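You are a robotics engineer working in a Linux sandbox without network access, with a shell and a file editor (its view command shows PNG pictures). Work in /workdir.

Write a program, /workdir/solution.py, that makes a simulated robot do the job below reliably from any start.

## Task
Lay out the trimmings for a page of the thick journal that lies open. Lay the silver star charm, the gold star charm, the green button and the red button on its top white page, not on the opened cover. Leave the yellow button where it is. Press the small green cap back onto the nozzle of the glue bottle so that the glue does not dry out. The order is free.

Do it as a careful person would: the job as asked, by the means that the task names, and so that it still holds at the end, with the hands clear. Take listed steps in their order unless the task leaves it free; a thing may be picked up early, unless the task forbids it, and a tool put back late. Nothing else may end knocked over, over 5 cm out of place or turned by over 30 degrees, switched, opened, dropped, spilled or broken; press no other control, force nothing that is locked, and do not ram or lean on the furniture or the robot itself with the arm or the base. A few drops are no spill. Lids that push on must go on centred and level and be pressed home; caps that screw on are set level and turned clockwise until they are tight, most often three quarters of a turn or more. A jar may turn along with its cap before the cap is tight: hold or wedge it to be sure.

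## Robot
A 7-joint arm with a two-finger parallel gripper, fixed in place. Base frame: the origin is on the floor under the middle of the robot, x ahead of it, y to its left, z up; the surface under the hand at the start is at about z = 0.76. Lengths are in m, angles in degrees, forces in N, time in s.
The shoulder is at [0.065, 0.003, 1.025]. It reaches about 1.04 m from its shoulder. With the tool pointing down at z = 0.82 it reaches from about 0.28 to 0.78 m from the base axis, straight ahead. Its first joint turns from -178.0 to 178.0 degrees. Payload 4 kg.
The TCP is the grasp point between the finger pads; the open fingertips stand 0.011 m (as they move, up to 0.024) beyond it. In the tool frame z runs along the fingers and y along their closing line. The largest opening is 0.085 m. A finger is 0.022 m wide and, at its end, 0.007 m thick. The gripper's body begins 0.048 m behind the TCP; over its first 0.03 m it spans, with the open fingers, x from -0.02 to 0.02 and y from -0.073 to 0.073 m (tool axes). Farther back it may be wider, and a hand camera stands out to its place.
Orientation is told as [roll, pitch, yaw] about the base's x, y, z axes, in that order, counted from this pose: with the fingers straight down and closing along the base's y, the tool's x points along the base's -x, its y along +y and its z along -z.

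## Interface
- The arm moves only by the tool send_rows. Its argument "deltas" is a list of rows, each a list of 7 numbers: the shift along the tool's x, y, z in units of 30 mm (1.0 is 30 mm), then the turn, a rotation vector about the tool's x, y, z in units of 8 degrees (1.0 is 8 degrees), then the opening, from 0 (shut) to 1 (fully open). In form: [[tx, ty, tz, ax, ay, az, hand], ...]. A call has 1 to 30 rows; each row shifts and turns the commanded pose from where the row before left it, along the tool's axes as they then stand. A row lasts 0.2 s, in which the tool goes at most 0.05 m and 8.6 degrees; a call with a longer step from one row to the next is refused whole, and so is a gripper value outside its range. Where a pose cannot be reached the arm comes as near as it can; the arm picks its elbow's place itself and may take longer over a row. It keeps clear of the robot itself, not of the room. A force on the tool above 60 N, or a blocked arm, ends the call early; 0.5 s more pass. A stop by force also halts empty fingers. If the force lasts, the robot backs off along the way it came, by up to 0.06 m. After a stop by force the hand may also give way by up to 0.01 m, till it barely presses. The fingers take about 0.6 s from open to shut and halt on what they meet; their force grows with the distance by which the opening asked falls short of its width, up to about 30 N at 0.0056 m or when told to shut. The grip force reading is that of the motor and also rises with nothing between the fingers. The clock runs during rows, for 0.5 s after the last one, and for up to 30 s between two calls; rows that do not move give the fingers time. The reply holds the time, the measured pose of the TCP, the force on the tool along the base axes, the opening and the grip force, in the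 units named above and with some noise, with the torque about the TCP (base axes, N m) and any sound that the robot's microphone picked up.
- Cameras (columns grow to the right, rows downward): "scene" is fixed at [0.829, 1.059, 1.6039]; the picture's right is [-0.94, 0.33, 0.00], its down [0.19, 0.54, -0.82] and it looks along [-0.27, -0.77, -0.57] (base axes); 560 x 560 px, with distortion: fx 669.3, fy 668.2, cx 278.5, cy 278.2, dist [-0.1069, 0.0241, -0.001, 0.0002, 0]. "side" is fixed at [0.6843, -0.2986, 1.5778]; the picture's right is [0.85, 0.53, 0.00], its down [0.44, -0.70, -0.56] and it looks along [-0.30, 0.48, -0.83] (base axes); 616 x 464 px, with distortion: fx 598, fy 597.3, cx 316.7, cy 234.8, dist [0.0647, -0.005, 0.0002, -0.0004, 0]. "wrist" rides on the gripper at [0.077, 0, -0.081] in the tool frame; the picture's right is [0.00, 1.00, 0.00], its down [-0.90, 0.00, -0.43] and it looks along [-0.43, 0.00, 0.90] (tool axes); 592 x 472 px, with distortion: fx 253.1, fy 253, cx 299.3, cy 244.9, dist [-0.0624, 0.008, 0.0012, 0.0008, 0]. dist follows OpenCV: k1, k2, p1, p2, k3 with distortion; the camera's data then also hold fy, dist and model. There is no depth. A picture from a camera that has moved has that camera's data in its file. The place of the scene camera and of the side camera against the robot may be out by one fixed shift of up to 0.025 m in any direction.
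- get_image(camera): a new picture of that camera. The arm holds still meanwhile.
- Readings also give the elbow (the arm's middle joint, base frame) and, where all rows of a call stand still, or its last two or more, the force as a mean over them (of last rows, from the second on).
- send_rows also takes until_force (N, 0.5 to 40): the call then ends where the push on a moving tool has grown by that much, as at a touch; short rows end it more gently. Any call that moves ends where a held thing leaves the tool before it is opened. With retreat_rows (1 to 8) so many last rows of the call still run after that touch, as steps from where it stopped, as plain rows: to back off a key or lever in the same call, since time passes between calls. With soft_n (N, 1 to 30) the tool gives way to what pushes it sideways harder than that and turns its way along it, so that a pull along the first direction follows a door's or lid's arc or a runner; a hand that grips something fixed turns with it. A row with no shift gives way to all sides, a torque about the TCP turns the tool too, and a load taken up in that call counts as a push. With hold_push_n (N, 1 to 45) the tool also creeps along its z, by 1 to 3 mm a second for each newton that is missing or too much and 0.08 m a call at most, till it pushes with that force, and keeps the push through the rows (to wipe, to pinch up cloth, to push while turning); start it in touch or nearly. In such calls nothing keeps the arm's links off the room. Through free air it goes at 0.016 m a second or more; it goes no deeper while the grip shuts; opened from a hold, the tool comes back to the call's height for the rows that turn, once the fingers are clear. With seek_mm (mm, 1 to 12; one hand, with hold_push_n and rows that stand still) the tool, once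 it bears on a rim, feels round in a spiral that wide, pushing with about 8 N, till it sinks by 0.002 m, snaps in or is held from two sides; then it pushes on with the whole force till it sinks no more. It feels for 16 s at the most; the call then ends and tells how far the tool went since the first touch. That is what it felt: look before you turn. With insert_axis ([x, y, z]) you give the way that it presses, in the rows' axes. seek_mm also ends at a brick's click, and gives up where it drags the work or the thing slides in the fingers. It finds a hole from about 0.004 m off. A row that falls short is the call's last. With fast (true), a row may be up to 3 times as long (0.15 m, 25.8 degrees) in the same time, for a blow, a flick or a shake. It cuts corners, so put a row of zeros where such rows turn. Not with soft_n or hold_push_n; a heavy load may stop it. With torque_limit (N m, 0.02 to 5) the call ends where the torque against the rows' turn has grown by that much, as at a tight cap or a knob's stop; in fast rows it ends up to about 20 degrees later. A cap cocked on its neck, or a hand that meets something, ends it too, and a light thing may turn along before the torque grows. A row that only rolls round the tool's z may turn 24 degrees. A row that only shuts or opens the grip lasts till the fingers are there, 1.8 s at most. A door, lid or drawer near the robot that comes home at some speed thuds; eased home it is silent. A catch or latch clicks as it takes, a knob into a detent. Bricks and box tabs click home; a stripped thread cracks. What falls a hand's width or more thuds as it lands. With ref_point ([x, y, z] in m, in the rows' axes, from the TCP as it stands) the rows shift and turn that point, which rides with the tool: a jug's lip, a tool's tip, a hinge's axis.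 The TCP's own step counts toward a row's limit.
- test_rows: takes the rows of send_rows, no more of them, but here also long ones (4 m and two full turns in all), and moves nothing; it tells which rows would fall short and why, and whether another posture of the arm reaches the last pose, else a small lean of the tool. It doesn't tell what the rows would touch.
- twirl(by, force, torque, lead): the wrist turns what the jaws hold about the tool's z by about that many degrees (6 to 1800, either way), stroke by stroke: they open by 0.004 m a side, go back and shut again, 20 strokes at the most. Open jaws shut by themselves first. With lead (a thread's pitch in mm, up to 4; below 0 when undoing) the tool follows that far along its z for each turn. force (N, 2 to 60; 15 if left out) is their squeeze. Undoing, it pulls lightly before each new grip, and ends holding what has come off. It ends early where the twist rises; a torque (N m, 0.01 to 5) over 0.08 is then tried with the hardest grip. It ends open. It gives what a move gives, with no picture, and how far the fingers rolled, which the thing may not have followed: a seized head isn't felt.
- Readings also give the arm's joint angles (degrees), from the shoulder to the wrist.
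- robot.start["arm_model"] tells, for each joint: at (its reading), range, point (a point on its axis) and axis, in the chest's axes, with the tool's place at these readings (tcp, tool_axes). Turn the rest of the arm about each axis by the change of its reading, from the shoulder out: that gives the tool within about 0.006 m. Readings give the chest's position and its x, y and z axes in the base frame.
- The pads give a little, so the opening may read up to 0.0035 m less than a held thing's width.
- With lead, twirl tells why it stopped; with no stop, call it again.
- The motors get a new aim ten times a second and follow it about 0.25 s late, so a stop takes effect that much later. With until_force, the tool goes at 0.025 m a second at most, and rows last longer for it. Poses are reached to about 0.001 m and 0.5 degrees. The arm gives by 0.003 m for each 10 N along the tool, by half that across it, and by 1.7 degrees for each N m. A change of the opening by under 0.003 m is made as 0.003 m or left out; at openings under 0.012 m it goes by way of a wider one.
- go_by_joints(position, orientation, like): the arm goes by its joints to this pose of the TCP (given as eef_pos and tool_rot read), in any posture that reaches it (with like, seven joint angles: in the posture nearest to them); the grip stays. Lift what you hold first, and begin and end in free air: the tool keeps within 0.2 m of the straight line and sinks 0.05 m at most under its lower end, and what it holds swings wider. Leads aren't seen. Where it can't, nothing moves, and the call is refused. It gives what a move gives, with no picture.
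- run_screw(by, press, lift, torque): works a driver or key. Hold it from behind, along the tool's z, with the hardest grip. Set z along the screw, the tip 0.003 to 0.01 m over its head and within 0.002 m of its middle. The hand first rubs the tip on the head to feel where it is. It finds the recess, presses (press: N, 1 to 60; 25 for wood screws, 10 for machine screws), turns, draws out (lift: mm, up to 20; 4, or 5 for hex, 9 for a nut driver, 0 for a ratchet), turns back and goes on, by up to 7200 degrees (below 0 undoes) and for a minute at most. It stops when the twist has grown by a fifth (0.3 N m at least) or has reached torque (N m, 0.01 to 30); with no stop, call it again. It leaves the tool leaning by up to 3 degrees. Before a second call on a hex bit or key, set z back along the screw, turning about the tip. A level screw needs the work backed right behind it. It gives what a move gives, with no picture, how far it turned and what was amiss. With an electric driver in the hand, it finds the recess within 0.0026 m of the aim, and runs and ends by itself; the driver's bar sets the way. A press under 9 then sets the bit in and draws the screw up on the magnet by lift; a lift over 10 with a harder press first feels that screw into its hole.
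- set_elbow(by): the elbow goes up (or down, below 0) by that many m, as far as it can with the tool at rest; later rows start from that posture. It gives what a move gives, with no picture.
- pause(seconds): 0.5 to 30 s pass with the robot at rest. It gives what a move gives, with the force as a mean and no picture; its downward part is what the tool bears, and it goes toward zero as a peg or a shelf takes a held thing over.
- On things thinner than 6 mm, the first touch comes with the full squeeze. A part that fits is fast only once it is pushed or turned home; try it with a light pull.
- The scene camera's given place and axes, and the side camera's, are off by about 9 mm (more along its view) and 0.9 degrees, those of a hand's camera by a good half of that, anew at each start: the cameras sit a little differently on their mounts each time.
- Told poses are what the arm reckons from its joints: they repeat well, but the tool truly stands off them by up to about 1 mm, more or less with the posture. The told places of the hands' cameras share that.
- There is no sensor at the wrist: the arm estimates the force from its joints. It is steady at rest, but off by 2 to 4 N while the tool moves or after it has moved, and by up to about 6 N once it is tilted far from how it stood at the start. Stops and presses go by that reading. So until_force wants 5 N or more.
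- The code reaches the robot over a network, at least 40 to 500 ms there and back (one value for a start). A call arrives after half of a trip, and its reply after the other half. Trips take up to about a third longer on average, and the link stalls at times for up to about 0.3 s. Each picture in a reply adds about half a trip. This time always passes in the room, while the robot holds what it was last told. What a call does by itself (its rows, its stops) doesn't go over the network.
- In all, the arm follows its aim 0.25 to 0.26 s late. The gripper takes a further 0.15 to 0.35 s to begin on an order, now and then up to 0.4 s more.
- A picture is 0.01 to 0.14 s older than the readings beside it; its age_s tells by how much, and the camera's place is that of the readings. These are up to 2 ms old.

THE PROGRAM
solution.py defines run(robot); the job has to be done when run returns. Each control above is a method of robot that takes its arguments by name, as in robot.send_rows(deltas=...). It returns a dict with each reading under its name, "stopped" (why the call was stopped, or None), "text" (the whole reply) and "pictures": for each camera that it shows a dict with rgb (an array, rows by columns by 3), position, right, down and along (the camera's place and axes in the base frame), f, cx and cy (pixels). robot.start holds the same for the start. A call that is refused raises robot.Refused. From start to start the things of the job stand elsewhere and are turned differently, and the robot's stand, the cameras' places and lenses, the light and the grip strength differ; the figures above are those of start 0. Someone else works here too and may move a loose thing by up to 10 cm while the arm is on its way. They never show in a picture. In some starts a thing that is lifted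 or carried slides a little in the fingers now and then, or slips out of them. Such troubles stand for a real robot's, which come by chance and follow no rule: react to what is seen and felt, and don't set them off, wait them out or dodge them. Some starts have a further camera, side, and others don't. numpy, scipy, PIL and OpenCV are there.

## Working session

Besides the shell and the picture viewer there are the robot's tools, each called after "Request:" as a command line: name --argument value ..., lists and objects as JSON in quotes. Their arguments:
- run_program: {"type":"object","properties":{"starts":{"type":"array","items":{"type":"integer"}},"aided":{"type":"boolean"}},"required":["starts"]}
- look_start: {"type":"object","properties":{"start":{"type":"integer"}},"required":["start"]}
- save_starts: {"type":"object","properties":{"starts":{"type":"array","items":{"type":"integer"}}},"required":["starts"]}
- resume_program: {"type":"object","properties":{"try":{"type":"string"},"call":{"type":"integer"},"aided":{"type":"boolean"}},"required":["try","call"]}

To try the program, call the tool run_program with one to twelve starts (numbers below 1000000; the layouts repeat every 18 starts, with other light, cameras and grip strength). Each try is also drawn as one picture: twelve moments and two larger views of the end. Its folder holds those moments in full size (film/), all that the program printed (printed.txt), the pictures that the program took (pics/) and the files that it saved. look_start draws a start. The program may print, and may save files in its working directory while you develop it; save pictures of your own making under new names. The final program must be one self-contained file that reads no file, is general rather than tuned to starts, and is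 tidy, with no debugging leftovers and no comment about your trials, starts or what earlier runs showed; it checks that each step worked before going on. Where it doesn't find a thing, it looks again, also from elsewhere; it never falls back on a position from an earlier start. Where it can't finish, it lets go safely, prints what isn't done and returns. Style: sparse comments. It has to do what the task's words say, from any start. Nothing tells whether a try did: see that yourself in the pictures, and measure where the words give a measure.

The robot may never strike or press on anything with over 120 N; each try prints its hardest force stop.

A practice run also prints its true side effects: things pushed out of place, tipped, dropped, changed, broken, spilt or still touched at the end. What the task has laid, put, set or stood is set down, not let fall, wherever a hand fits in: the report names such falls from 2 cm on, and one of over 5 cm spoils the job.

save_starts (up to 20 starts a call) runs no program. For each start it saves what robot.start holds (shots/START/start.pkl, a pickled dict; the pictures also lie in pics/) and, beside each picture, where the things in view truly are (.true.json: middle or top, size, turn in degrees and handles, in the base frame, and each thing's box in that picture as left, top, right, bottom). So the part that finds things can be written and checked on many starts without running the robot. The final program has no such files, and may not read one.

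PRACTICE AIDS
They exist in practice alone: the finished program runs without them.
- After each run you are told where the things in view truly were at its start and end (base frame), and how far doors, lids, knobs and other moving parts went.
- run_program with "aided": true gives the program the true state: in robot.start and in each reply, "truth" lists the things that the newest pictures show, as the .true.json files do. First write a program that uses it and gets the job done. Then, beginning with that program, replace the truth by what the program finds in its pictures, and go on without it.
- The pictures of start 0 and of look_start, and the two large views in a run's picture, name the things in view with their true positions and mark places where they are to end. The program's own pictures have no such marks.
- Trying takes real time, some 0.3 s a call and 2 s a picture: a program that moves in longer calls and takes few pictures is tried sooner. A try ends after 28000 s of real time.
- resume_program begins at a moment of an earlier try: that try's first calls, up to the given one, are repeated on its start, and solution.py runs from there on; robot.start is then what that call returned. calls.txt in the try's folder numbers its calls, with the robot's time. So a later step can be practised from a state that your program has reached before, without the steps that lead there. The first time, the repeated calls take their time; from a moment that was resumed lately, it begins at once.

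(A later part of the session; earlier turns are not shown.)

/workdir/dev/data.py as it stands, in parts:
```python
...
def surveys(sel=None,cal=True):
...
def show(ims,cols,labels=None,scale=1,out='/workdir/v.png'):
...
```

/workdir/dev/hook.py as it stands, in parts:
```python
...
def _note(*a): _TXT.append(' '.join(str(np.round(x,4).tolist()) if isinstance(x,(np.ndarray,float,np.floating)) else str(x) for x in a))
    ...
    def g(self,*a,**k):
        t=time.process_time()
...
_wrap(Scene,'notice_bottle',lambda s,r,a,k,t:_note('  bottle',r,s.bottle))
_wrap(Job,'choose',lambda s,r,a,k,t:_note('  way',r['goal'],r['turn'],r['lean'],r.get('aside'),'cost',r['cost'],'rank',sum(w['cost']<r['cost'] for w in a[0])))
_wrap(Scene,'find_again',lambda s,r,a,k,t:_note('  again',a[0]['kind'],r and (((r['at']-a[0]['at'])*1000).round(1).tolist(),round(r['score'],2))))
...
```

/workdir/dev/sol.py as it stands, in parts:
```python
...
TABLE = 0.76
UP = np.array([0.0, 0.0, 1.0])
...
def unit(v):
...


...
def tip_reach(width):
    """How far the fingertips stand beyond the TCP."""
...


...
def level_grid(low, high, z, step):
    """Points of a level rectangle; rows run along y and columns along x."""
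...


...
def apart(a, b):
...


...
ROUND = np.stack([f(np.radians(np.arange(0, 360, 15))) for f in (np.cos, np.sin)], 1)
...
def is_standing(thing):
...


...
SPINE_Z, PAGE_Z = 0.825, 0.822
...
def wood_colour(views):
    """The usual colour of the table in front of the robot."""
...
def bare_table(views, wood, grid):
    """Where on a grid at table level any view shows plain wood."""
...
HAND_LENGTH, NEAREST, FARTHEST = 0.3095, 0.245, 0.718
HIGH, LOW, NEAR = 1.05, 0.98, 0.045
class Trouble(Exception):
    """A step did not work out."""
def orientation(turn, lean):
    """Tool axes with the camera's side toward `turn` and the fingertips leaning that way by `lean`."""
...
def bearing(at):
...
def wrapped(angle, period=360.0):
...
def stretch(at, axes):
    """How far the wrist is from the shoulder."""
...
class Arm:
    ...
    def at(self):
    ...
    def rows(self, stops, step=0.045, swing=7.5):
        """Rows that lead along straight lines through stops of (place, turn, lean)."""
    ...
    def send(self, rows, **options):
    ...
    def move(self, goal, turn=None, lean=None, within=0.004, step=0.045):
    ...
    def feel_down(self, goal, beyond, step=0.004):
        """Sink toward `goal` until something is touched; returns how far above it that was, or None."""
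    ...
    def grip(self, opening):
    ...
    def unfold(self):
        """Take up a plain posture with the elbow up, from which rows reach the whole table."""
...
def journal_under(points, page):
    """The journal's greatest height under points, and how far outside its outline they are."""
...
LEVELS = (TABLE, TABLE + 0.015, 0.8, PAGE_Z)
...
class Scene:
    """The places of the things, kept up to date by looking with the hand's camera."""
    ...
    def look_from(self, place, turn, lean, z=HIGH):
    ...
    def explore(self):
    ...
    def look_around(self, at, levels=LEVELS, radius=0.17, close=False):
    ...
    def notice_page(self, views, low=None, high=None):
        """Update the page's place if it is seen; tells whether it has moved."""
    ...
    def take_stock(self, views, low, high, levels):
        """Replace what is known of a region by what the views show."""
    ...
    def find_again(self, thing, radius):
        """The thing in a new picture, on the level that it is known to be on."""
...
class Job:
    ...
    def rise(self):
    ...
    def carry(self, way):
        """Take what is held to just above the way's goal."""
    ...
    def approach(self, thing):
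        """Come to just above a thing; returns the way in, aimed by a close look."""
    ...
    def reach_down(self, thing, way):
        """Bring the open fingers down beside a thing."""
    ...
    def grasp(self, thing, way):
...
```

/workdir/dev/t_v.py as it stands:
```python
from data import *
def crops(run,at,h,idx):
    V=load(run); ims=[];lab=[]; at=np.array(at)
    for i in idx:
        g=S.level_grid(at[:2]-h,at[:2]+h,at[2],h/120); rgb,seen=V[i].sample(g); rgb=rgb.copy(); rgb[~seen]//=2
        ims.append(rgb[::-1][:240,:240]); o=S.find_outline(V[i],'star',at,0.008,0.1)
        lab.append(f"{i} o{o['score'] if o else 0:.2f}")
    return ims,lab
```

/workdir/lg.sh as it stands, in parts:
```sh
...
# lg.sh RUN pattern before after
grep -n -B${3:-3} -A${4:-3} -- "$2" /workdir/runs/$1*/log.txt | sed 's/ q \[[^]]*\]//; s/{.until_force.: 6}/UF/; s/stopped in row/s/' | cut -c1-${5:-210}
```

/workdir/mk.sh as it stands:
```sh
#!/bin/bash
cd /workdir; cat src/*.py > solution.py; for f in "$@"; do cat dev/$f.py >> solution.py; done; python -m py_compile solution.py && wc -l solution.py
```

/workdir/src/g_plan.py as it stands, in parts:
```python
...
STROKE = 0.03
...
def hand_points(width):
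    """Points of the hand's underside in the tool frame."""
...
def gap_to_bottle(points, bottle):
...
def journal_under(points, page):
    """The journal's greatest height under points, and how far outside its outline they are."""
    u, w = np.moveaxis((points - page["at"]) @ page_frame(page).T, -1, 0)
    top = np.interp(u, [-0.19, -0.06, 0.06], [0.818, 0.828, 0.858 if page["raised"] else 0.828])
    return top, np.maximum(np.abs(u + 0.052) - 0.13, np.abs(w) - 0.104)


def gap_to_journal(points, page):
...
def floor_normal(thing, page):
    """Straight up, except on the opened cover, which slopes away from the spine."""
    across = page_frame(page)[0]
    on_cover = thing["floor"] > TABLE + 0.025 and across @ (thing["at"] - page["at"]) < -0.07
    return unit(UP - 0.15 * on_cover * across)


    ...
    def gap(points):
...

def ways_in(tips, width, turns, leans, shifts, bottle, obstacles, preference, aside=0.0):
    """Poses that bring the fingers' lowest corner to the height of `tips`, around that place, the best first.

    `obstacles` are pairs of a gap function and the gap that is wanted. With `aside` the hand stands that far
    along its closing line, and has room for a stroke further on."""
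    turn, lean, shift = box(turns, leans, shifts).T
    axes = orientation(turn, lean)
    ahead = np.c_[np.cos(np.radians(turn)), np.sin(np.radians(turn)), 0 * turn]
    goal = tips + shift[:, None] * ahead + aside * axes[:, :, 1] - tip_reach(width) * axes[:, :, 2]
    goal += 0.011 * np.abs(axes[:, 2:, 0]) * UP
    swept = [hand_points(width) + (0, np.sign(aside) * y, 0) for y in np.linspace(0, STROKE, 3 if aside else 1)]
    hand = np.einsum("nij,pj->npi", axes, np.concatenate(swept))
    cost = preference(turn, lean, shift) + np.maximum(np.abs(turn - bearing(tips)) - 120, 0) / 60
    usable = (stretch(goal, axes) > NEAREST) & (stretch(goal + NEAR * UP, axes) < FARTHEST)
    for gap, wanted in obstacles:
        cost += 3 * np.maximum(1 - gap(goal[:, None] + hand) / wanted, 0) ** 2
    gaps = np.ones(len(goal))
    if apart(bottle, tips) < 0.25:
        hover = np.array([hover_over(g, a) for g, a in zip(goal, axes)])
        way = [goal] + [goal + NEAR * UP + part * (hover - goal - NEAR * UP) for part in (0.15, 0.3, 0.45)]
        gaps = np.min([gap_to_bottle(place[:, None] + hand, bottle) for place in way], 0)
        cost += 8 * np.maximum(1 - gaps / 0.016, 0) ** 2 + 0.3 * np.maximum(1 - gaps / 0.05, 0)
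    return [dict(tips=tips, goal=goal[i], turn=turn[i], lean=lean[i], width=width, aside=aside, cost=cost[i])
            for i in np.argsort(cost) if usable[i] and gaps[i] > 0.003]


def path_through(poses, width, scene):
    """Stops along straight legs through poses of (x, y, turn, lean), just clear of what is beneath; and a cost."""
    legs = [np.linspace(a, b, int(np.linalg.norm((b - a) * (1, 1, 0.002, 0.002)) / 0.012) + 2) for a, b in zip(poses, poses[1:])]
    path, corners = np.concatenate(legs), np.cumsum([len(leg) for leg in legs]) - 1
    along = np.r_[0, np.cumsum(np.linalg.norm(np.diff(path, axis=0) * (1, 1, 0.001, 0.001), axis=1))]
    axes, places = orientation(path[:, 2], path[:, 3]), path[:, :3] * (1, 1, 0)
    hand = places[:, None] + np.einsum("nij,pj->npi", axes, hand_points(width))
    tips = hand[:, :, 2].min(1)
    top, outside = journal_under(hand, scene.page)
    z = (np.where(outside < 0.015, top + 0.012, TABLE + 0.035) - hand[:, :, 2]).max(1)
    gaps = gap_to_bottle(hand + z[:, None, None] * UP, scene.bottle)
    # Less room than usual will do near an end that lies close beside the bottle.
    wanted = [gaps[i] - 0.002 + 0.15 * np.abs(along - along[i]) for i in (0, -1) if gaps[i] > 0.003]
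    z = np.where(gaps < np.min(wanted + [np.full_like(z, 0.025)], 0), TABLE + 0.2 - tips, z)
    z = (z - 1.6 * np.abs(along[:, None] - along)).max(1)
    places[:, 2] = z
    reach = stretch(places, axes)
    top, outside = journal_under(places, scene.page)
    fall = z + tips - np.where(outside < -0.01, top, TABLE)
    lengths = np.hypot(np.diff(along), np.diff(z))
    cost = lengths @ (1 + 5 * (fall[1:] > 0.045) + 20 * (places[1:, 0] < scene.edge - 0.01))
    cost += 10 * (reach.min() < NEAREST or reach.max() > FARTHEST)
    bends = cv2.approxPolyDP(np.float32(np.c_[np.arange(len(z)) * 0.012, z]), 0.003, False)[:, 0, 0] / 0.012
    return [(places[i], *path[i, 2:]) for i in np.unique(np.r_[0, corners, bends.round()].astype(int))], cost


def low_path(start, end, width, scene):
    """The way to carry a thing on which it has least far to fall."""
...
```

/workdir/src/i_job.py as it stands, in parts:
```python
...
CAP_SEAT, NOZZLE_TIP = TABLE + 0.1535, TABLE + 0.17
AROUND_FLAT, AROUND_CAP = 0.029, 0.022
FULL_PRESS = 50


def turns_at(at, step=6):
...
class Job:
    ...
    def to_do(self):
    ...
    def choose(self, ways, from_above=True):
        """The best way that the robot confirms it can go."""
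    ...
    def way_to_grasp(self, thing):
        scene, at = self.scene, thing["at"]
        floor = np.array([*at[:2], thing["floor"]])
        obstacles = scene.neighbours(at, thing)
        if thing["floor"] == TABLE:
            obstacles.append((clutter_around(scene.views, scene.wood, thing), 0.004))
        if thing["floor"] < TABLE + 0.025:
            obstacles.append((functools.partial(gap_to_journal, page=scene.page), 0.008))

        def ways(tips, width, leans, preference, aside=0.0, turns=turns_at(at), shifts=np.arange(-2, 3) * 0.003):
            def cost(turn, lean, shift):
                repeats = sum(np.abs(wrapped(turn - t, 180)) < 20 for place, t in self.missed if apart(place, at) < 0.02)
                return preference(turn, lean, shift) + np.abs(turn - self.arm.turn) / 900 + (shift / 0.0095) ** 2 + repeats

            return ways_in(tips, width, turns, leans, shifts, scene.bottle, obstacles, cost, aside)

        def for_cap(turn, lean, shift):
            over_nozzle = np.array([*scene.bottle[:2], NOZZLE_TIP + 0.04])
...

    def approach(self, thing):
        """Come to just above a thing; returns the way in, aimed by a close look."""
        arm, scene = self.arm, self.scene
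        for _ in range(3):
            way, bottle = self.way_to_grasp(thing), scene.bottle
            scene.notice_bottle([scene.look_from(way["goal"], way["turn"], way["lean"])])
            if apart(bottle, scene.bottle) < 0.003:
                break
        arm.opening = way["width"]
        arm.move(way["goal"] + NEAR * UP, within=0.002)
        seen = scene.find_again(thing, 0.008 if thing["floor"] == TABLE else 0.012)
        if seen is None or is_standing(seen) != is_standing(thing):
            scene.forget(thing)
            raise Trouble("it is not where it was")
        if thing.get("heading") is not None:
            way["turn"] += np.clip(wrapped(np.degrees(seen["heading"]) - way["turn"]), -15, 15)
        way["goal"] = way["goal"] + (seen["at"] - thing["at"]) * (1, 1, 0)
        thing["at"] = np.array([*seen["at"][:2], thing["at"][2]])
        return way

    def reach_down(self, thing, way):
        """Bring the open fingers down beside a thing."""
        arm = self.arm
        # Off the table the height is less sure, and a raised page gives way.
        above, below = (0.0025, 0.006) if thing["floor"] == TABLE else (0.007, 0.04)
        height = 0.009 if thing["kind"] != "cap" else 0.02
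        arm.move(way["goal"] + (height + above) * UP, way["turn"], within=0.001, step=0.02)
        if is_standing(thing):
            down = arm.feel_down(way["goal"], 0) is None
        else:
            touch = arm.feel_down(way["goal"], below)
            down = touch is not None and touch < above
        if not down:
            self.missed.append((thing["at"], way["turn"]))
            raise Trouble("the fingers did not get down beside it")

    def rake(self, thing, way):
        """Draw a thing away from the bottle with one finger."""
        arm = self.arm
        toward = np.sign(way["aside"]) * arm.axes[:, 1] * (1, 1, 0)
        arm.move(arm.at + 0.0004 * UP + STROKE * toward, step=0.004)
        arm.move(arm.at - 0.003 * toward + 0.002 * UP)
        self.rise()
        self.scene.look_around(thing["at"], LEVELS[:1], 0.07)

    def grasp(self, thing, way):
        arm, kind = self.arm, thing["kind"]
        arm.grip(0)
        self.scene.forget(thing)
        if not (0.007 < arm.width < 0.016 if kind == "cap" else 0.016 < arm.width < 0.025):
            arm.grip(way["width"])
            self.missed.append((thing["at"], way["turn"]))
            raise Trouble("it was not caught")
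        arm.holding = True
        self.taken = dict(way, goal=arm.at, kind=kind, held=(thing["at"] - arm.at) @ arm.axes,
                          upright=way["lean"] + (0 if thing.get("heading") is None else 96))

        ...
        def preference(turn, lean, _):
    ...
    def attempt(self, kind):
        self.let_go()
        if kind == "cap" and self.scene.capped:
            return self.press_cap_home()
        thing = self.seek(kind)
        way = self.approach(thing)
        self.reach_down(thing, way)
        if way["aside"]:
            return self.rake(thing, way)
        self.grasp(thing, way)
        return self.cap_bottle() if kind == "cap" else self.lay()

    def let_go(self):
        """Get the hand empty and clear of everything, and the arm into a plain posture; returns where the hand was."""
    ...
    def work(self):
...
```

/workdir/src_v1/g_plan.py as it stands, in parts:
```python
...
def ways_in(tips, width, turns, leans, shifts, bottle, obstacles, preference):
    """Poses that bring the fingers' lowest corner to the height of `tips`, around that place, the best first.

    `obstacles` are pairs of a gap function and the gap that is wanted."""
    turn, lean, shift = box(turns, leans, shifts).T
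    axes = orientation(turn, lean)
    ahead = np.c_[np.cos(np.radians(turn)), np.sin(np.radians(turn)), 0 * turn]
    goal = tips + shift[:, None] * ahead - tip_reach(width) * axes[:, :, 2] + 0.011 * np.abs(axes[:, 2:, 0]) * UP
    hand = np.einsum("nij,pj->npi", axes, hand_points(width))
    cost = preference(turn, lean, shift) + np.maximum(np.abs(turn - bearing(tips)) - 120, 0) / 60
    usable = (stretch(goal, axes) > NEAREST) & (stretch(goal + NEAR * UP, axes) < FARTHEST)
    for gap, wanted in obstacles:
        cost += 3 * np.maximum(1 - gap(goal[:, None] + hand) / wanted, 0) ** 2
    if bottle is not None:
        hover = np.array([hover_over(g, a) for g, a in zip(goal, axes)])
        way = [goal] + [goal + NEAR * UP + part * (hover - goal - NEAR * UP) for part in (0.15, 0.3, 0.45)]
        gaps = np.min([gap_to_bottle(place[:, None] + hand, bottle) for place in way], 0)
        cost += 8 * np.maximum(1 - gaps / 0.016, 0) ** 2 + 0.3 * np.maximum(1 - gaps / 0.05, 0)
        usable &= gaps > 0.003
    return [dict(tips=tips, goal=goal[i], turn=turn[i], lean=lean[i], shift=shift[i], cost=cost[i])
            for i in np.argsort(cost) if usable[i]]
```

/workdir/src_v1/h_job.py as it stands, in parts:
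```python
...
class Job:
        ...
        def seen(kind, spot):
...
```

```bash
cd /workdir/dev && sed -n 284,290p ../runs/015_start12/log.txt | cut -c1-100; python - <<'E'
from t_v import *
import re
L=open('/workdir/runs/015_start12/log.txt').read().split('\n')
idx=[int(L[i-1].split()[-1]) for i,l in enumerate(L) if 'again star' in l and i>270][:5]
a,b=crops('015_start12',[0.537,0.234,0.762],0.04,idx)
show(a,5,b)
E
```

```text
  way [0.529, 0.2352, 0.7841] -28.0445 4.0 0.0 cost 8.2345 rank 0
    send 7  at [0.5288, 0.2354, 1.0506] turn -28 lean 4.1 w 0.0852 F [-0.1, 0.5, -0.1] q [41, 29, 22
   look 65
  bottle False [0.4104, -0.1131, 0.898]
    send 5  at [0.5296, 0.2354, 0.8292] turn -28 lean 4.1 w 0.0288 F [0.2, 0.0, 0.4] q [40, 41, 19, 
   look 66
  again star None
```

View /workdir/v.png

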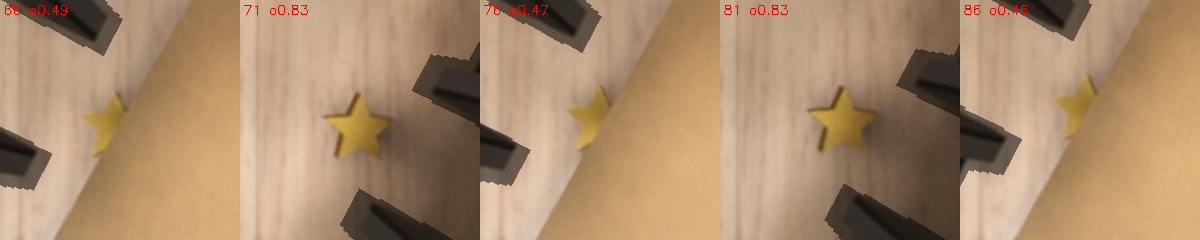

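```bash
cd /workdir && cat > dev/x_drag.py <<'E'
def _run(robot):
    job=Job(robot); a=job.arm; sc=job.scene; a.unfold(); sc.explore()
    def drag(t,width,extra,d,off=0.0):
        turn=bearing(t['at']); ax=orientation(turn,0); aside=(width/2+0.0035)*(width>0)
        a.opening=0.029; g=np.array([*t['at'][:2],t['floor']+0.003])-tip_reach(width)*ax[:,2]
        a.move(g+0.045*UP,turn,0,within=0.002); s=sc.find_again(t,0.02)
        if s is None: print('not seen'); return
        t['at']=s['at']; g[:2]=s['at'][:2]; g=g+aside*ax[:,1]+off*ax[:,0]
        a.opening=width; a.move(g+0.03*UP); a.move(g+0.009*UP,within=0.001); h=a.feel_down(g,0.008); f0=a.reading['force']
        a.move(a.at-extra*UP,within=1); f1=a.reading['force']
        v=d[0]*ax[:,0]+d[1]*ax[:,1]; a.send(a.rows([(a.at+0.03*v,a.turn,a.lean)],0.004)); f2=a.reading['force']
        a.move(a.at+0.02*UP,step=0.01); a.opening=0.029; p=t['at']+0.02*v; a.move(np.array([*p[:2],t['floor']+0.07]),within=0.002)
        s=sc.find_again(dict(t,at=p),0.03)
        print(t['kind'][:5],round(t['floor'],3),width,extra,off,'h',h and round(h,4),f0[2],f1[2],f2,'moved',s and ((s['at']-t['at'])@v*1000).round(1))
        if s: t['at']=s['at']
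    for kind in ('star','green button'):
        t=max((t for t in sc.things if t['kind']==kind),key=lambda t:apart(t['at'],sc.bottle)); sc.look_from(t['at'],bearing(t['at']),0)
        drag(t,0,0,(1,0)); drag(t,0,0.002,(-1,0)); drag(t,0.085,0.002,(0,1)); drag(t,0,0.002,(0,-1),0.013)
        job.rise(); w=job.approach(t); job.reach_down(t,w); job.grasp(t,w)
        P=sc.page; c=[p for p in level_grid((0.62,-0.1),(0.66,0.4),0.774,0.01).reshape(-1,3) if 0.05<journal_under(p,P)[1]<0.07 and not bare_table(sc.views,sc.wood,p[None,None]*(1,1,0)+TABLE*UP)[0,0]]
        p=c[0 if kind=='star' else -1]; w=dict(goal=p+0.023*UP,turn=bearing(p),lean=0); job.carry(w); a.feel_down(w['goal'],0.02); a.grip(0.029)
        t=dict(kind=kind,at=np.array([*p[:2],a.at[2]-0.022]),floor=a.at[2]-0.024); a.move(a.at+0.04*UP)
        drag(t,0,0,(0,1)); drag(t,0,0.002,(0,-1)); drag(t,0,0.004,(0,1)); job.rise()
E
./mk.sh hook x_drag
```

```text
1362 solution.py
```

Request:
run_program --starts '[4]'

```text
start 4: the program ran to its end; ended at 257 s after 172 calls; force stops 0; side effects: glue bottle/cap tipped; picture: runs/016_start4/film.png
truly, at the start (base frame, m): star charm middle [0.354, 0.165, 0.761], turned 37.0 degrees; journal's first page top [0.716, 0.124, 0.835], turned -74.0 degrees; button middle [0.519, 0.105, 0.762], turned -31.0 degrees; button middle [0.439, 0.008, 0.762], turned -95.0 degrees; star charm middle [0.4, 0.305, 0.761], turned -91.0 degrees; glue bottle middle [0.365, 0.466, 0.845], turned 13.0 degrees
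truly, at the end (base frame, m): star charm middle [0.619, -0.072, 0.777], turned 10.0 degrees; journal's first page top [0.716, 0.124, 0.835], turned -74.0 degrees; button middle [0.519, 0.105, 0.762], turned -31.0 degrees; button middle [0.434, 0.104, 0.762], turned -72.0 degrees; star charm middle [0.4, 0.305, 0.761], turned -91.0 degrees; glue bottle middle [0.365, 0.466, 0.845], turned 13.0 degrees; glue cap middle [0.368, 0.067, 0.766], turned -168.0 degrees; seahorse chipboard shape middle [0.61, -0.001, 0.775], turned -90.0 degrees; lighthouse chipboard shape middle [0.612, -0.03, 0.775], turned -90.0 degrees; journal cover middle [0.687, 0.239, 0.799], turned to 190.0 degrees (shut 0.0, open 190.0); first journal insert middle [0.714, 0.129, 0.829], turned to 11.5 degrees (shut 0.0, open 180.0); button middle [0.432, -0.108, 0.762], turned -90.0 degrees; second journal insert middle [0.716, 0.126, 0.806], turned to -0.0 degrees (shut 0.0, open 175.0); sailing boat chipboard shape middle [0.598, -0.067, 0.775], turned -90.0 degrees; third journal insert middle [0.718, 0.124, 0.794], turned to -0.0 degrees (shut 0.0, open 160.0); journal middle [0.711, 0.123, 0.78], turned -90.0 degrees
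truly, parts that move: first journal insert turns from 0 (shut) to 180 (open) degrees: 11.5 at the start, 11.5 to 11.5 on the way, 11.5 at the end; second journal insert turns from 0 (shut) to 175 (open) degrees: -0 at the start, -0 to -0 on the way, -0 at the end; third journal insert turns from 0 (shut) to 160 (open) degrees: -0 at the start, -0 to -0 on the way, -0 at the end; journal cover turns from 0 (shut) to 190 (open) degrees: 190 at the start, 190 to 190 on the way, 190 at the end
star 0.76 0 0 0.0 h -0.0003 -0.2 -0.8 [-3.5, 0.3, -0.2] moved 1.7
star 0.76 0 0.002 0.0 h -0.0003 1.1 5.2 [-1.3, 1.2, 5.4] moved 28.1
star 0.76 0.085 0.002 0.0 h 0.0071 1.3 3.8 [-2.4, 0.7, 0.9] moved -0.2
star 0.76 0 0.002 0.013 h -0.0003 -0.3 3.8 [0.1, -4.4, 3.6] moved 28.7
star 0.776 0 0 0.0 h -0.0012 2.3 2.0 [-1.7, 0.5, -0.2] moved 23.9
star 0.776 0 0.002 0.0 h -0.0012 0.7 3.0 [0.1, -2.3, 4.3] moved 29.1
star 0.776 0 0.004 0.0 h -0.0012 0.1 5.7 [-0.8, 1.1, 5.0] moved 30.1
green 0.76 0 0 0.0 h 0.0003 0.9 -0.9 [-1.0, -1.3, -0.8] moved 2.0
green 0.76 0 0.002 0.0 h 0.0002 1.0 4.5 [0.3, -0.7, 2.6] moved 28.6
green 0.76 0.085 0.002 0.0 h 0.0006 1.4 4.4 [-2.3, 0.8, 5.0] moved 28.8
green 0.76 0 0.002 0.013 h 0.0005 0.0 3.6 [0.0, -2.7, 4.2] moved 28.5
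self.send(self.rows(stops, step)) and np.linalg.norm(self.reading["force"]) > 20:
       ~~~~~~~~~^^^^^^^^^^^^^^^^^^^^^^^^
  File "solution.py", line 1315, in g
    try: r=f(self,*a,**k)
           ~^^^^^^^^^^^^^
  File "solution.py", line 624, in send
    raise Trouble("it slipped from the fingers")
<run_path>.Trouble: it slipped from the fingers
```

```bash
cd /workdir && rm -rf src_v2 && cp -r src src_v2 && python - <<'E'
def sub(f,a,b):
    s=open(f).read(); assert s.count(a)==1,(f,a,s.count(a)); open(f,'w').write(s.replace(a,b))
G='src/g_plan.py'; J='src/i_job.py'
sub(G,'''    top = np.interp(u, [-0.19, -0.06, 0.06], [0.818, 0.828, 0.858 if page["raised"] else 0.828])
    return top, np.maximum(np.abs(u + 0.052) - 0.13, np.abs(w) - 0.104)
''','''    top = np.interp(u, [-0.178, -0.06, 0.06], [0.783, 0.828, 0.858 if page["raised"] else 0.828])
    return top, np.maximum(np.abs(u + 0.05) - 0.128, np.abs(w) - 0.104)
''')
sub(G,'''    on_cover = thing["floor"] > TABLE + 0.025 and across @ (thing["at"] - page["at"]) < -0.07
    return unit(UP - 0.15 * on_cover * across)
''','''    on_cover = thing["floor"] > TABLE + 0.025 and across @ (thing["at"] - page["at"]) < -0.07
    return unit(UP - 0.4 * on_cover * across)
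''')
sub(G,'''def ways_in(tips, width, turns, leans, shifts, bottle, obstacles, preference, aside=0.0):''',
'''def way_out(at, obstacles, scene):
    """The level stroke that takes a thing to where there is most room, but not toward the table's edge."""
    strokes = STROKE * np.c_[ROUND, np.zeros(len(ROUND))]
    strokes = strokes[at[0] + strokes[:, 0] > min(scene.edge, at[0]) - 0.003]
    places = at + strokes[:, None] * [[0.6], [1.0]]
    rooms = [gap(places) for gap, _ in obstacles] + [gap_to_bottle(places, scene.bottle) - 0.045]
    return strokes[np.exp(-np.array(rooms) / 0.015).sum(0).argmin()]


def ways_in(tips, width, turns, leans, shifts, bottle, obstacles, preference, aside=0.0, stroke=None):''')
sub(G,'''along its closing line, and has room for a stroke further on."""''','''along its closing line; with `stroke` it has room to go on by that."""''')
sub(G,'''    swept = [hand_points(width) + (0, np.sign(aside) * y, 0) for y in np.linspace(0, STROKE, 3 if aside else 1)]
    hand = np.einsum("nij,pj->npi", axes, np.concatenate(swept))
''','''    hand = np.einsum("nij,pj->npi", axes, hand_points(width))
    if stroke is not None:
        hand = np.concatenate([hand + part * stroke for part in (0, 0.5, 1)], 1)
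''')
sub(G,'''width=width, aside=aside, cost=cost[i])''','''width=width, stroke=stroke, cost=cost[i])''')
sub(G,'''    z = (np.where(outside < 0.015, top + 0.012, TABLE + 0.035) - hand[:, :, 2]).max(1)
''','''    z = (np.where(outside < 0.015, np.maximum(top, 0.818) + 0.012, TABLE + 0.035) - hand[:, :, 2]).max(1)
''')
sub(G,'''    fall = z + tips - np.where(outside < -0.01, top, TABLE)
''','''    # What falls on the sloping cover slides on down to the table.
    fall = z + tips - np.where((outside < -0.01) & (top > SPINE_Z), top, TABLE)
''')
s=open(J).read(); i=s.index('        def ways(tips, width'); j=s.index('    def approach(')
s=s[:i]+'''        misses = [turn for place, turn in self.missed if apart(place, at) < 0.015]

        def ways(tips, width, leans, preference, turns=turns_at(at), shifts=np.arange(-2, 3) * 0.003, **dragging):
            def cost(turn, lean, shift):
                repeats = sum(np.abs(wrapped(turn - missed, 180)) < 20 for missed in misses)
                sight = at + orientation(turn, 0 * turn)[:, None, :, 0] * (0.012 + SIGHT / 2) + SIGHT * UP
                hidden = (gap_to_journal(sight, scene.page) < 0) * (thing["floor"] < TABLE + 0.025)
                return preference(turn, lean, shift) + np.abs(turn - self.arm.turn) / 900 + repeats + 2 * hidden

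            return ways_in(tips, width, turns, leans, shifts, scene.bottle, obstacles, cost, **dragging)

        def for_cap(turn, lean, shift):
            over_nozzle = np.array([*scene.bottle[:2], NOZZLE_TIP + 0.04])
            axes = orientation(np.full_like(lean, bearing(over_nozzle)), lean)
            too_far = stretch(over_nozzle - 0.03 * axes[:, :, 2] + 0.012 * UP, axes) > FARTHEST
            return np.abs(lean) / 40 + (shift / 0.0095) ** 2 + 100 * too_far

        def for_flat(turn, lean, shift):
            along, across, _ = (floor_normal(thing, scene.page) @ orientation(turn, lean)).T
            slit = 0.011 * np.abs(along) - shift * along + 0.025 * np.abs(across)
            cost = (slit / 0.0013) ** 2 + np.abs(along) + (shift / 0.0095) ** 2 + len(misses)
            if thing["kind"] == "star":
                cost += (wrapped(turn + 90 - thing["turn"], 36) / 12) ** 2 + (np.abs(shift) > 0.004)
            return cost

        def for_dragging(turn, lean, shift):
            return 2.2 + np.abs(lean) / 10 + (shift / 0.016) ** 2

        if is_standing(thing):
            return self.choose(ways(floor + 0.005 * UP, AROUND_CAP, np.arange(-12, 25, 6), for_cap))
        if thing["kind"] == "cap":
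            turn = bearing(at) + wrapped(np.degrees(thing["heading"]) - bearing(at))
            return self.choose(ways(floor, AROUND_CAP, np.arange(-12, 13, 3), lambda _, lean, shift: np.abs(lean + 3) / 20 + 30 * shift,
                                    turns=(turn,), shifts=(0, 0.003)))
        found = ways(floor, AROUND_FLAT, np.arange(-24, 25, 4), for_flat)
        if min((way["cost"] for way in found), default=9) > 2 and thing["floor"] < TABLE + 0.03:
            top, stroke = floor + 0.003 * UP, way_out(at, obstacles, scene)
            found += ways(top, 0.0, (-4, 0, 4), for_dragging, shifts=np.arange(-3, 4) * 0.004, stroke=stroke)
            for width, side in itertools.product((0.06, 0.085), (-1, 1)):
                found += ways(top, width, (-4, 0, 4), lambda *way: 0.5 + for_dragging(*way), shifts=(-0.006, 0, 0.004),
                              aside=side * (width / 2 + 0.0035), stroke=stroke)
        return self.choose(found)

'''+s[j:]
s=s.replace('page=scene.page), 0.008))\n\n        misses','page=scene.page), 0.008))\n        misses')
i=s.index('    def rake('); j=s.index('    def grasp(')
s=s[:i]+'''    def drag(self, thing, way):
        """Draw a thing into the open under a fingertip."""
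        arm = self.arm
        pressed = arm.at - 0.0025 * UP
        places = pressed, pressed + way["stroke"], pressed + way["stroke"] + 0.008 * UP
        arm.follow([(place, arm.turn, arm.lean) for place in places], 0.004)
        self.missed.append((thing["at"], way["turn"]))
        self.lost[thing["kind"]] = self.let_go()
        self.scene.look_around(thing["at"], LEVELS[:2], 0.07)

'''+s[j:]
open(J,'w').write(s)
sub(J,'''        arm.opening = way["width"]
        arm.move(way["goal"] + NEAR * UP, within=0.002)
''','''        arm.opening = way["width"] or AROUND_FLAT
        arm.move(way["goal"] + NEAR * UP, within=0.002)
''')
sub(J,'''        """Bring the open fingers down beside a thing."""
        arm = self.arm
''','''        """Bring the fingers down beside a thing, or onto one that is to be dragged."""
        arm = self.arm
        arm.opening = way["width"]
''')
sub(J,'''(0.0025, 0.006) if thing["floor"] == TABLE else (0.007, 0.04)''','''(0.0025, 0.006) if thing["floor"] == TABLE and way["stroke"] is None else (0.008, 0.04)''')
sub(J,'''"the fingers did not get down beside it"''','''"the fingers did not get down to it"''')
sub(J,'''        if way["aside"]:
            return self.rake(thing, way)
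''','''        if way["stroke"] is not None:
            return self.drag(thing, way)
''')
sub(J,'''FULL_PRESS = 50
''','''SIGHT = np.array([[0.005], [0.02], [0.04], [0.06]])
FULL_PRESS = 50
''')
sub('dev/hook.py',"r.get('aside')","r.get('width'),r.get('stroke')")
sub('dev/hook.py',"'rake'","'drag'")
E
cat > dev/x_slip.py <<'E'
def _run(robot):
    # every trimming is let go once at a random point late in its carry
    job=Job(robot); a=job.arm; sc=job.scene; job.pressed=True; seen=set(); rng=np.random.default_rng(int(robot.start['eef_pos'][0]*1e5)+SEED)
    follow=a.follow; carry=job.carry
    def slipping(way):
        key=(job.taken['kind'],sum(k==job.taken['kind'] for k,_ in job.laid))
        if key in seen or 'tips' not in way: return carry(way)
        seen.add(key)
        stops=low_path(np.r_[a.at[:2],a.turn,a.lean],np.r_[way['goal'][:2],way['turn'],way['lean']],round(a.width,3),sc)
        rows=a.rows(stops,0.03); at,ax,P=a.at,a.axes,[]
        for r in rows: at=at+ax@np.array(r[:3])*0.03; ax=ax@Rotation.from_rotvec(np.array(r[3:6])*8,degrees=True).as_matrix(); P.append(at)
        o=journal_under(np.array(P),sc.page)[1]; c=np.where((o<0.05)&(o>-0.03))[0]
        k=int(rng.choice(c)) if len(c) else len(rows)//2
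        a.send(rows[:k+1]); a.grip(0.03); a.grip(0); _note('SLIP',a.at,'outside',o[k]); raise Trouble(f'slip {o[k]:.3f}')
    job.carry=slipping
    job.work(); job.let_go(); print(job.to_do())
SEED=0
E
./mk.sh hook x_slip; cd dev; python - <<'E'
from data import *
import time
class A:
    turn=0.0
for s,d,V,T in surveys():
    j=S.Job.__new__(S.Job); j.arm=A(); j.scene=sc=S.Scene(j.arm); j.missed=[]; j.choose=lambda w,*a:min(w,key=lambda x:x['cost'])
    sc.views=V; sc.wood=S.wood_colour(V); sc.notice_page(V,*S.AREA); sc.take_stock(V,*S.AREA,S.LEVELS[:1]); sc.edge=min([sc.bottle[0]]+[t['at'][0] for t in sc.things])
    out=[]
    for t in sc.things:
        if t['kind']=='yellow button': continue
        t0=time.time(); w=j.way_to_grasp(t)
        if w['cost']>0.6: out.append(f"{t['kind'][:3]} b{S.apart(t['at'],sc.bottle):.3f} c{w['cost']:.1f} l{w['lean']:.0f} w{w['width']} {'' if w['stroke'] is None else w['stroke'][:2].round(3)} {time.time()-t0:.1f}s")
    print(s,len(sc.things),out)
E
```

```text
1380 solution.py
Still running in the background as job /tmp/bash_jobs.1000/451b0a7be5b3 (pid 4694).
```

```bash
cd /tmp/bash_jobs.1000/451b0a7be5b3; cat rc stdout; tail -5 stderr; ps aux | grep "python -" | head -3; uptime
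```

```text
0
1380 solution.py
18 6 []
19 6 ['gre b0.094 c1.3 l-4 w0.029  1.1s']
20 6 ['sta b0.075 c3.7 l-4 w0.085 [0.   0.03] 2.7s']
21 6 []
22 6 []
23 6 ['red b0.058 c3.1 l0 w0.085 [-0.029 -0.008] 3.5s']
24 6 []
25 6 ['sta b0.074 c2.1 l-8 w0.029  3.0s']
26 6 []
27 6 ['red b0.238 c1.0 l0 w0.029  0.9s']
28 6 []
29 6 []
30 6 ['gre b0.071 c1.8 l-12 w0.029  0.9s', 'cap b0.063 c0.9 l-12 w0.022  0.6s']
31 6 []
32 6 []
33 6 []
34 6 []
35 6 []
agent     4731  0.0  0.0   4320  2644 ?        S    09:46   0:00 grep python -
 09:46:13 up  7:42,  0 users,  load average: 0.00, 0.31, 0.39
```

Request:
run_program --starts '[1,12]'

```text
start 1: the program ran to its end; ended at 462 s after 264 calls; force stops 0; side effects: button was dropped, not set down; button was let fall 6 cm into its place; picture: runs/017_start1/film.png
truly, at the start (base frame, m): star charm middle [0.464, 0.412, 0.761], turned -24.0 degrees; journal's first page top [0.769, 0.149, 0.84], turned 14.0 degrees; button middle [0.457, -0.024, 0.762], turned -141.0 degrees; button middle [0.629, 0.273, 0.762], turned 90.0 degrees; star charm middle [0.408, 0.149, 0.761], turned 11.0 degrees; glue bottle middle [0.535, 0.268, 0.845], turned -75.0 degrees
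truly, at the end (base frame, m): star charm middle [0.758, 0.099, 0.824], turned -69.0 degrees; journal's first page top [0.774, 0.151, 0.822], turned 14.0 degrees; button middle [0.734, 0.194, 0.824], turned 114.0 degrees; button middle [0.671, 0.24, 0.775], turned -27.0 degrees; star charm middle [0.746, 0.149, 0.824], turned 14.0 degrees; glue bottle middle [0.535, 0.268, 0.845], turned -75.0 degrees; journal cover middle [0.654, 0.123, 0.81], turned to 190.0 degrees (shut 0.0, open 190.0); first journal insert middle [0.768, 0.149, 0.817], turned to -0.0 degrees (shut 0.0, open 180.0); second journal insert middle [0.768, 0.151, 0.806], turned to -0.0 degrees (shut 0.0, open 175.0); third journal insert middle [0.771, 0.152, 0.794], turned to -0.0 degrees (shut 0.0, open 160.0); journal middle [0.771, 0.145, 0.78], turned -1.0 degrees; button middle [0.585, 0.048, 0.762], turned -90.0 degrees; seahorse chipboard shape middle [0.71, -0.051, 0.775], turned -90.0 degrees; lighthouse chipboard shape middle [0.712, -0.08, 0.775], turned -90.0 degrees; jellyfish chipboard shape middle [0.805, -0.058, 0.775], turned -90.0 degrees; glue cap middle [0.52, 0.198, 0.771], turned -90.0 degrees
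truly, parts that move: journal cover turns from 0 (shut) to 190 (open) degrees: 190 at the start, 190 to 190 on the way, 190 at the end; first journal insert turns from 0 (shut) to 180 (open) degrees: 15.7 at the start, -0 to 15.7 on the way, -0 at the end; second journal insert turns from 0 (shut) to 175 (open) degrees: -0 at the start, -0 to -0 on the way, -0 at the end; third journal insert turns from 0 (shut) to 160 (open) degrees: -0 at the start, -0 to -0 on the way, -0 at the end
star: slip 0.044
star: slip 0.029
green button: slip 0.003
red button: slip 0.041
['green button']

start 12: the program ran to its end; ended at 961 s after 454 calls; force stops 0; side effects: button was dropped, not set down; charm was dropped, not set down; button was let fall 6 cm into its place; star charm was let fall 7 cm into its place; picture: runs/017_start12/film.png
truly, at the start (base frame, m): star charm middle [0.517, 0.052, 0.761], turned 134.0 degrees; journal's first page top [0.705, 0.139, 0.836], turned -29.0 degrees; button middle [0.562, -0.313, 0.762], turned -108.0 degrees; button middle [0.44, -0.049, 0.762], turned 11.0 degrees; star charm middle [0.512, -0.145, 0.761], turned 83.0 degrees; glue bottle middle [0.41, -0.113, 0.845], turned -179.0 degrees
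truly, at the end (base frame, m): star charm middle [0.662, 0.112, 0.824], turned 129.0 degrees; journal's first page top [0.708, 0.137, 0.822], turned -29.0 degrees; button middle [0.672, 0.017, 0.784], turned 151.0 degrees; button middle [0.692, 0.152, 0.824], turned 4.0 degrees; star charm middle [0.626, 0.045, 0.784], turned -110.0 degrees; glue bottle middle [0.41, -0.113, 0.845], turned -179.0 degrees; journal cover middle [0.601, 0.199, 0.81], turned to 190.0 degrees (shut 0.0, open 190.0); first journal insert middle [0.702, 0.14, 0.817], turned to -0.0 degrees (shut 0.0, open 180.0); second journal insert middle [0.704, 0.141, 0.806], turned to -0.0 degrees (shut 0.0, open 175.0); third journal insert middle [0.707, 0.14, 0.794], turned to -0.0 degrees (shut 0.0, open 160.0); journal middle [0.702, 0.135, 0.78], turned -44.0 degrees; seahorse chipboard shape middle [0.66, -0.051, 0.775], turned -90.0 degrees; eraser middle [0.62, 0.45, 0.766], turned -70.0 degrees; lighthouse chipboard shape middle [0.662, -0.08, 0.775], turned -90.0 degrees; jellyfish chipboard shape middle [0.755, -0.058, 0.775], turned -90.0 degrees; trinket box lid middle [0.973, 0.121, 0.804], turned to -0.0 degrees (shut 0.0, open 110.0)
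truly, parts that move: journal cover turns from 0 (shut) to 190 (open) degrees: 190 at the start, 190 to 190 on the way, 190 at the end; first journal insert turns from 0 (shut) to 180 (open) degrees: 12.5 at the start, -0 to 12.5 on the way, -0 at the end; second journal insert turns from 0 (shut) to 175 (open) degrees: -0 at the start, -0 to -0 on the way, -0 at the end; third journal insert turns from 0 (shut) to 160 (open) degrees: -0 at the start, -0 to -0 on the way, -0 at the end; trinket box lid turns from 0 (shut) to 110 (open) degrees: -0 at the start, -0 to -0 on the way, -0 at the end
star: slip -0.003
green button: slip 0.041
red button: slip -0.013
red button: it was not found
['star', 'red button']
```

```bash
cd /workdir && f() { grep -n "SLIP\|way\|again\|! [^a]\|stock\|until\|DONE drag" runs/$1/log.txt | sed 's/ q \[[^]]*\]//; s/{.until_force.: 6}/UF/; s/stopped in row.*//; s/yel\[[^]]*\]0...//; s/cap\[[^]]*\]0...//; s/bottle \[.*//; s/...\[[^]]*, 0.82[0-9]*\]0...//g; s/F \[.*//; s/rank 0//' | cut -c1-150; }; f 017_start1 | awk '/SLIP/{n++} n>=3' | head -44; echo; f 017_start12 | awk '/SLIP/{n++} n>=1' | head -16
```

```text
124:SLIP [0.6698, 0.2398, 0.8631] outside 0.0027
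125:  ! lay Trouble('slip 0.003') 
137:stock 6.8s  red[0.456, -0.024, 0.762]0.91  sta[0.69, 0.273, 0.777]0.74 gre[0.676, 0.238, 0.775]0.77  
138:  way [0.6681, 0.2492, 0.8008] 123.1211 -4.0 0.0 [-0.0212, 0.0212, 0.0] cost 12.3242 
144:  again green button ([-0.2, -0.5, 0.0], 0.9)
146:    send 15 UF at [0.6682, 0.2486, 0.8001] turn 123 lean -4.0 w 0.0 
158:stock 1.8s  red[0.456, -0.024, 0.762]0.91   gre[0.675, 0.238, 0.775]0.78 sta[0.691, 0.273, 0.775]0.74 
159:DONE drag ['star'] False
161:  way [0.6671, 0.2494, 0.8005] 123.1674 -4.0 0.0 [-0.0212, 0.0212, 0.0] cost 12.4933 
167:  again green button ([0.1, -0.4, 0.0], 0.88)
169:    send 15 UF at [0.6671, 0.2492, 0.8002] turn 123 lean -4.0 w 0.0 
181:stock 2.2s  red[0.456, -0.024, 0.762]0.91   gre[0.675, 0.239, 0.776]0.78 sta[0.691, 0.273, 0.777]0.75 
182:DONE drag ['star'] False
184:  way [0.6677, 0.2503, 0.8015] 123.2205 -4.0 0.0 [-0.0212, 0.0212, 0.0] cost 12.8136 
190:  again green button ([-0.7, -0.1, 0.0], 0.91)
192:    send 15 UF at [0.6669, 0.2502, 0.8001] turn 123 lean -4.0 w 0.0 
204:stock 2.1s  red[0.456, -0.024, 0.762]0.91   gre[0.674, 0.239, 0.775]0.79 sta[0.69, 0.273, 0.779]0.76 
205:DONE drag ['star'] False
207:  way [0.6666, 0.2505, 0.8007] 123.2687 -4.0 0.0 [-0.0212, 0.0212, 0.0] cost 13.6436 
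213:  again green button ([1.8, -1.3, 0.0], 0.92)
215:    send 15 UF at [0.6683, 0.2496, 0.8003] turn 123 lean -4.1 w 0.0 
227:stock 2.9s  red[0.456, -0.024, 0.762]0.91   gre[0.673, 0.24, 0.773]0.81 sta[0.69, 0.273, 0.776]0.77 
228:DONE drag ['star'] False
230:  way [0.6704, 0.2532, 0.7989] 99.3672 -4.0 0.0 [-0.0212, 0.0212, 0.0] cost 12.214 
236:  again green button ([0.6, -2.0, 0.0], 0.93)
238:    send 15 UF at [0.6717, 0.2509, 0.8002] turn 99 lean -3.9 w 0.0 
250:stock 2.3s  red[0.456, -0.024, 0.762]0.91   gre[0.672, 0.24, 0.775]0.81 sta[0.69, 0.273, 0.778]0.78 
251:DONE drag ['star'] False
253:  way [0.6696, 0.2534, 0.8009] 99.41 -4.0 0.0 [-0.0212, 0.0212, 0.0] cost 12.1468 
259:  again green button ([0.3, -0.4, 0.0], 0.92)
261:    send 15 UF at [0.6704, 0.2542, 0.8003] turn 100 lean -3.7 w 0.0 
273:stock 3.0s  red[0.456, -0.024, 0.762]0.91   gre[0.671, 0.24, 0.777]0.68 sta[0.69, 0.273, 0.778]0.77 
274:DONE drag ['star'] False
276:  way [0.4556, -0.0238, 0.7834] -81.4446 0.0 0.029 None cost 0.003 
282:  again red button ([2.2, 0.2, 0.0], 0.96)
284:    send 5 UF at [0.4584, -0.0237, 0.7836] turn -81 lean 0.3 w 0.0285 
287:  way [0.7334, 0.1947, 0.846] -53.9664 3.0 0.029 None cost 0.485 
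291:SLIP [0.5595, 0.081, 0.8362] outside 0.0415
292:  ! lay Trouble('slip 0.041') 
304:stock 10.2s  sta[0.69, 0.273, 0.778]0.77  red[0.557, 0.092, 0.762]0.92  
305:  way [0.5568, 0.0918, 0.7834] 112.4757 0.0 0.029 None cost 0.0073 
311:  again red button ([0.4, -0.8, 0.0], 0.96)
314:    send 5 UF at [0.5572, 0.0906, 0.7835] turn 113 lean -0.2 w 0.0285 
317:  way [0.734, 0.1925, 0.846] 86.0336 3.0 0.029 None cost 0.4833 

41:SLIP [0.634, 0.0624, 0.8749] outside -0.0027
42:  ! lay Trouble('slip -0.003') 
54:stock 8.0s red[0.563, -0.313, 0.762]0.91 gre[0.441, -0.048, 0.762]0.90   sta[0.518, 0.051, 0.762]0.80 sta[0.633, 0.062, 0.776]0.71 
55:  way [0.5182, 0.0514, 0.7834] 114.4029 0.0 0.029 None cost 0.0691 
61:  again star ([0.6, -0.6, 0.0], 0.92)
63:    send 5 UF at [0.5191, 0.051, 0.7839] turn 115 lean 0.3 w 0.0284 
66:  way [0.6621, 0.1094, 0.8454] 110.2966 0.0 0.029 None cost 0.1774 
70:    send 11 UF at [0.6621, 0.1099, 0.8468] turn 110 lean 0.0 w 0.0216 
74:  again star ([1.6, 1.8, 0.0], 0.92)
81:  way [0.6262, 0.0499, 0.8022] -119.8501 -4.0 0.0 [-0.015, -0.026, 0.0] cost 10.2478 
87:  again star ([-0.8, -1.5, 0.0], 0.78)
89:    send 15 UF at [0.625, 0.0483, 0.8011] turn -120 lean -3.8 w 0.0 
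101:stock 0.6s red[0.563, -0.313, 0.762]0.91 gre[0.441, -0.048, 0.762]0.90   sta[0.631, 0.06, 0.776]0.66 
102:DONE drag ['star'] False
104:  way [0.6239, 0.0485, 0.8014] -119.9626 -4.0 0.0 [-0.015, -0.026, 0.0] cost 12.0131 
110:  again star ([0.3, 0.4, 0.0], 0.8)
```

```bash
cd /workdir && ls runs/017_start12/film runs/017_start12/pics | head -24; grep -n "look\|SLIP" runs/017_start12/log.txt | awk '/SLIP/{print; n=0} !/SLIP/{if(n++<3)print}' | tr '\n' ' '
```

```text
runs/017_start12/film:
00_0s.png
01_29s.png
02_86s.png
03_122s.png
04_176s.png
05_222s.png
06_309s.png
07_386s.png
08_539s.png
09_679s.png
10_888s.png
11_961s.png

runs/017_start12/pics:
000_scene.json
000_scene.png
000_side.json
000_side.png
000_wrist.json
000_wrist.png
004_wrist.json
004_wrist.png
007_wrist.json
2:   look 0 4:   look 1 6:   look 2 41:SLIP [0.634, 0.0624, 0.8749] outside -0.0027 47:   look 13 49:   look 14 51:   look 15 377:SLIP [0.5722, 0.0477, 0.8443] outside 0.0406 383:   look 83 385:   look 84 387:   look 85 432:SLIP [0.6839, 0.0522, 0.8626] outside -0.0127 438:   look 93 440:   look 94 442:   look 95 
```

```bash
cd /workdir/dev && grep -n -A8 "SLIP.*0.0027" ../runs/017_start1/log.txt | grep look; python - <<'E'
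from t_v import *
import re
def near(run,pat):
    L=open(f'/workdir/runs/{run}/log.txt').read().split('\n')
    i=[k for k,l in enumerate(L) if pat in l][0]
    return [int(l.split()[-1]) for l in L[i:] if l.startswith('   look')]
i1=near('017_start1','SLIP [0.6698'); i2=near('017_start12','SLIP [0.634'); i3=near('017_start12','SLIP [0.6839')
os.system('mv /workdir/runs/017_start12 /workdir/runs/017b_start12')
a,b=crops('017_start1',[0.675,0.245,0.775],0.05,i1[:5])
c,d=crops('017b',[0.633,0.06,0.776],0.05,i2[:3]+[i2[9],i2[10]])
e,f=crops('017b',[0.675,0.03,0.776],0.05,i3[:3]+i3[-6:-4])
show(a+c+e,5,b+d+f)
E
```

```text
130-   look 28
132-   look 29
```

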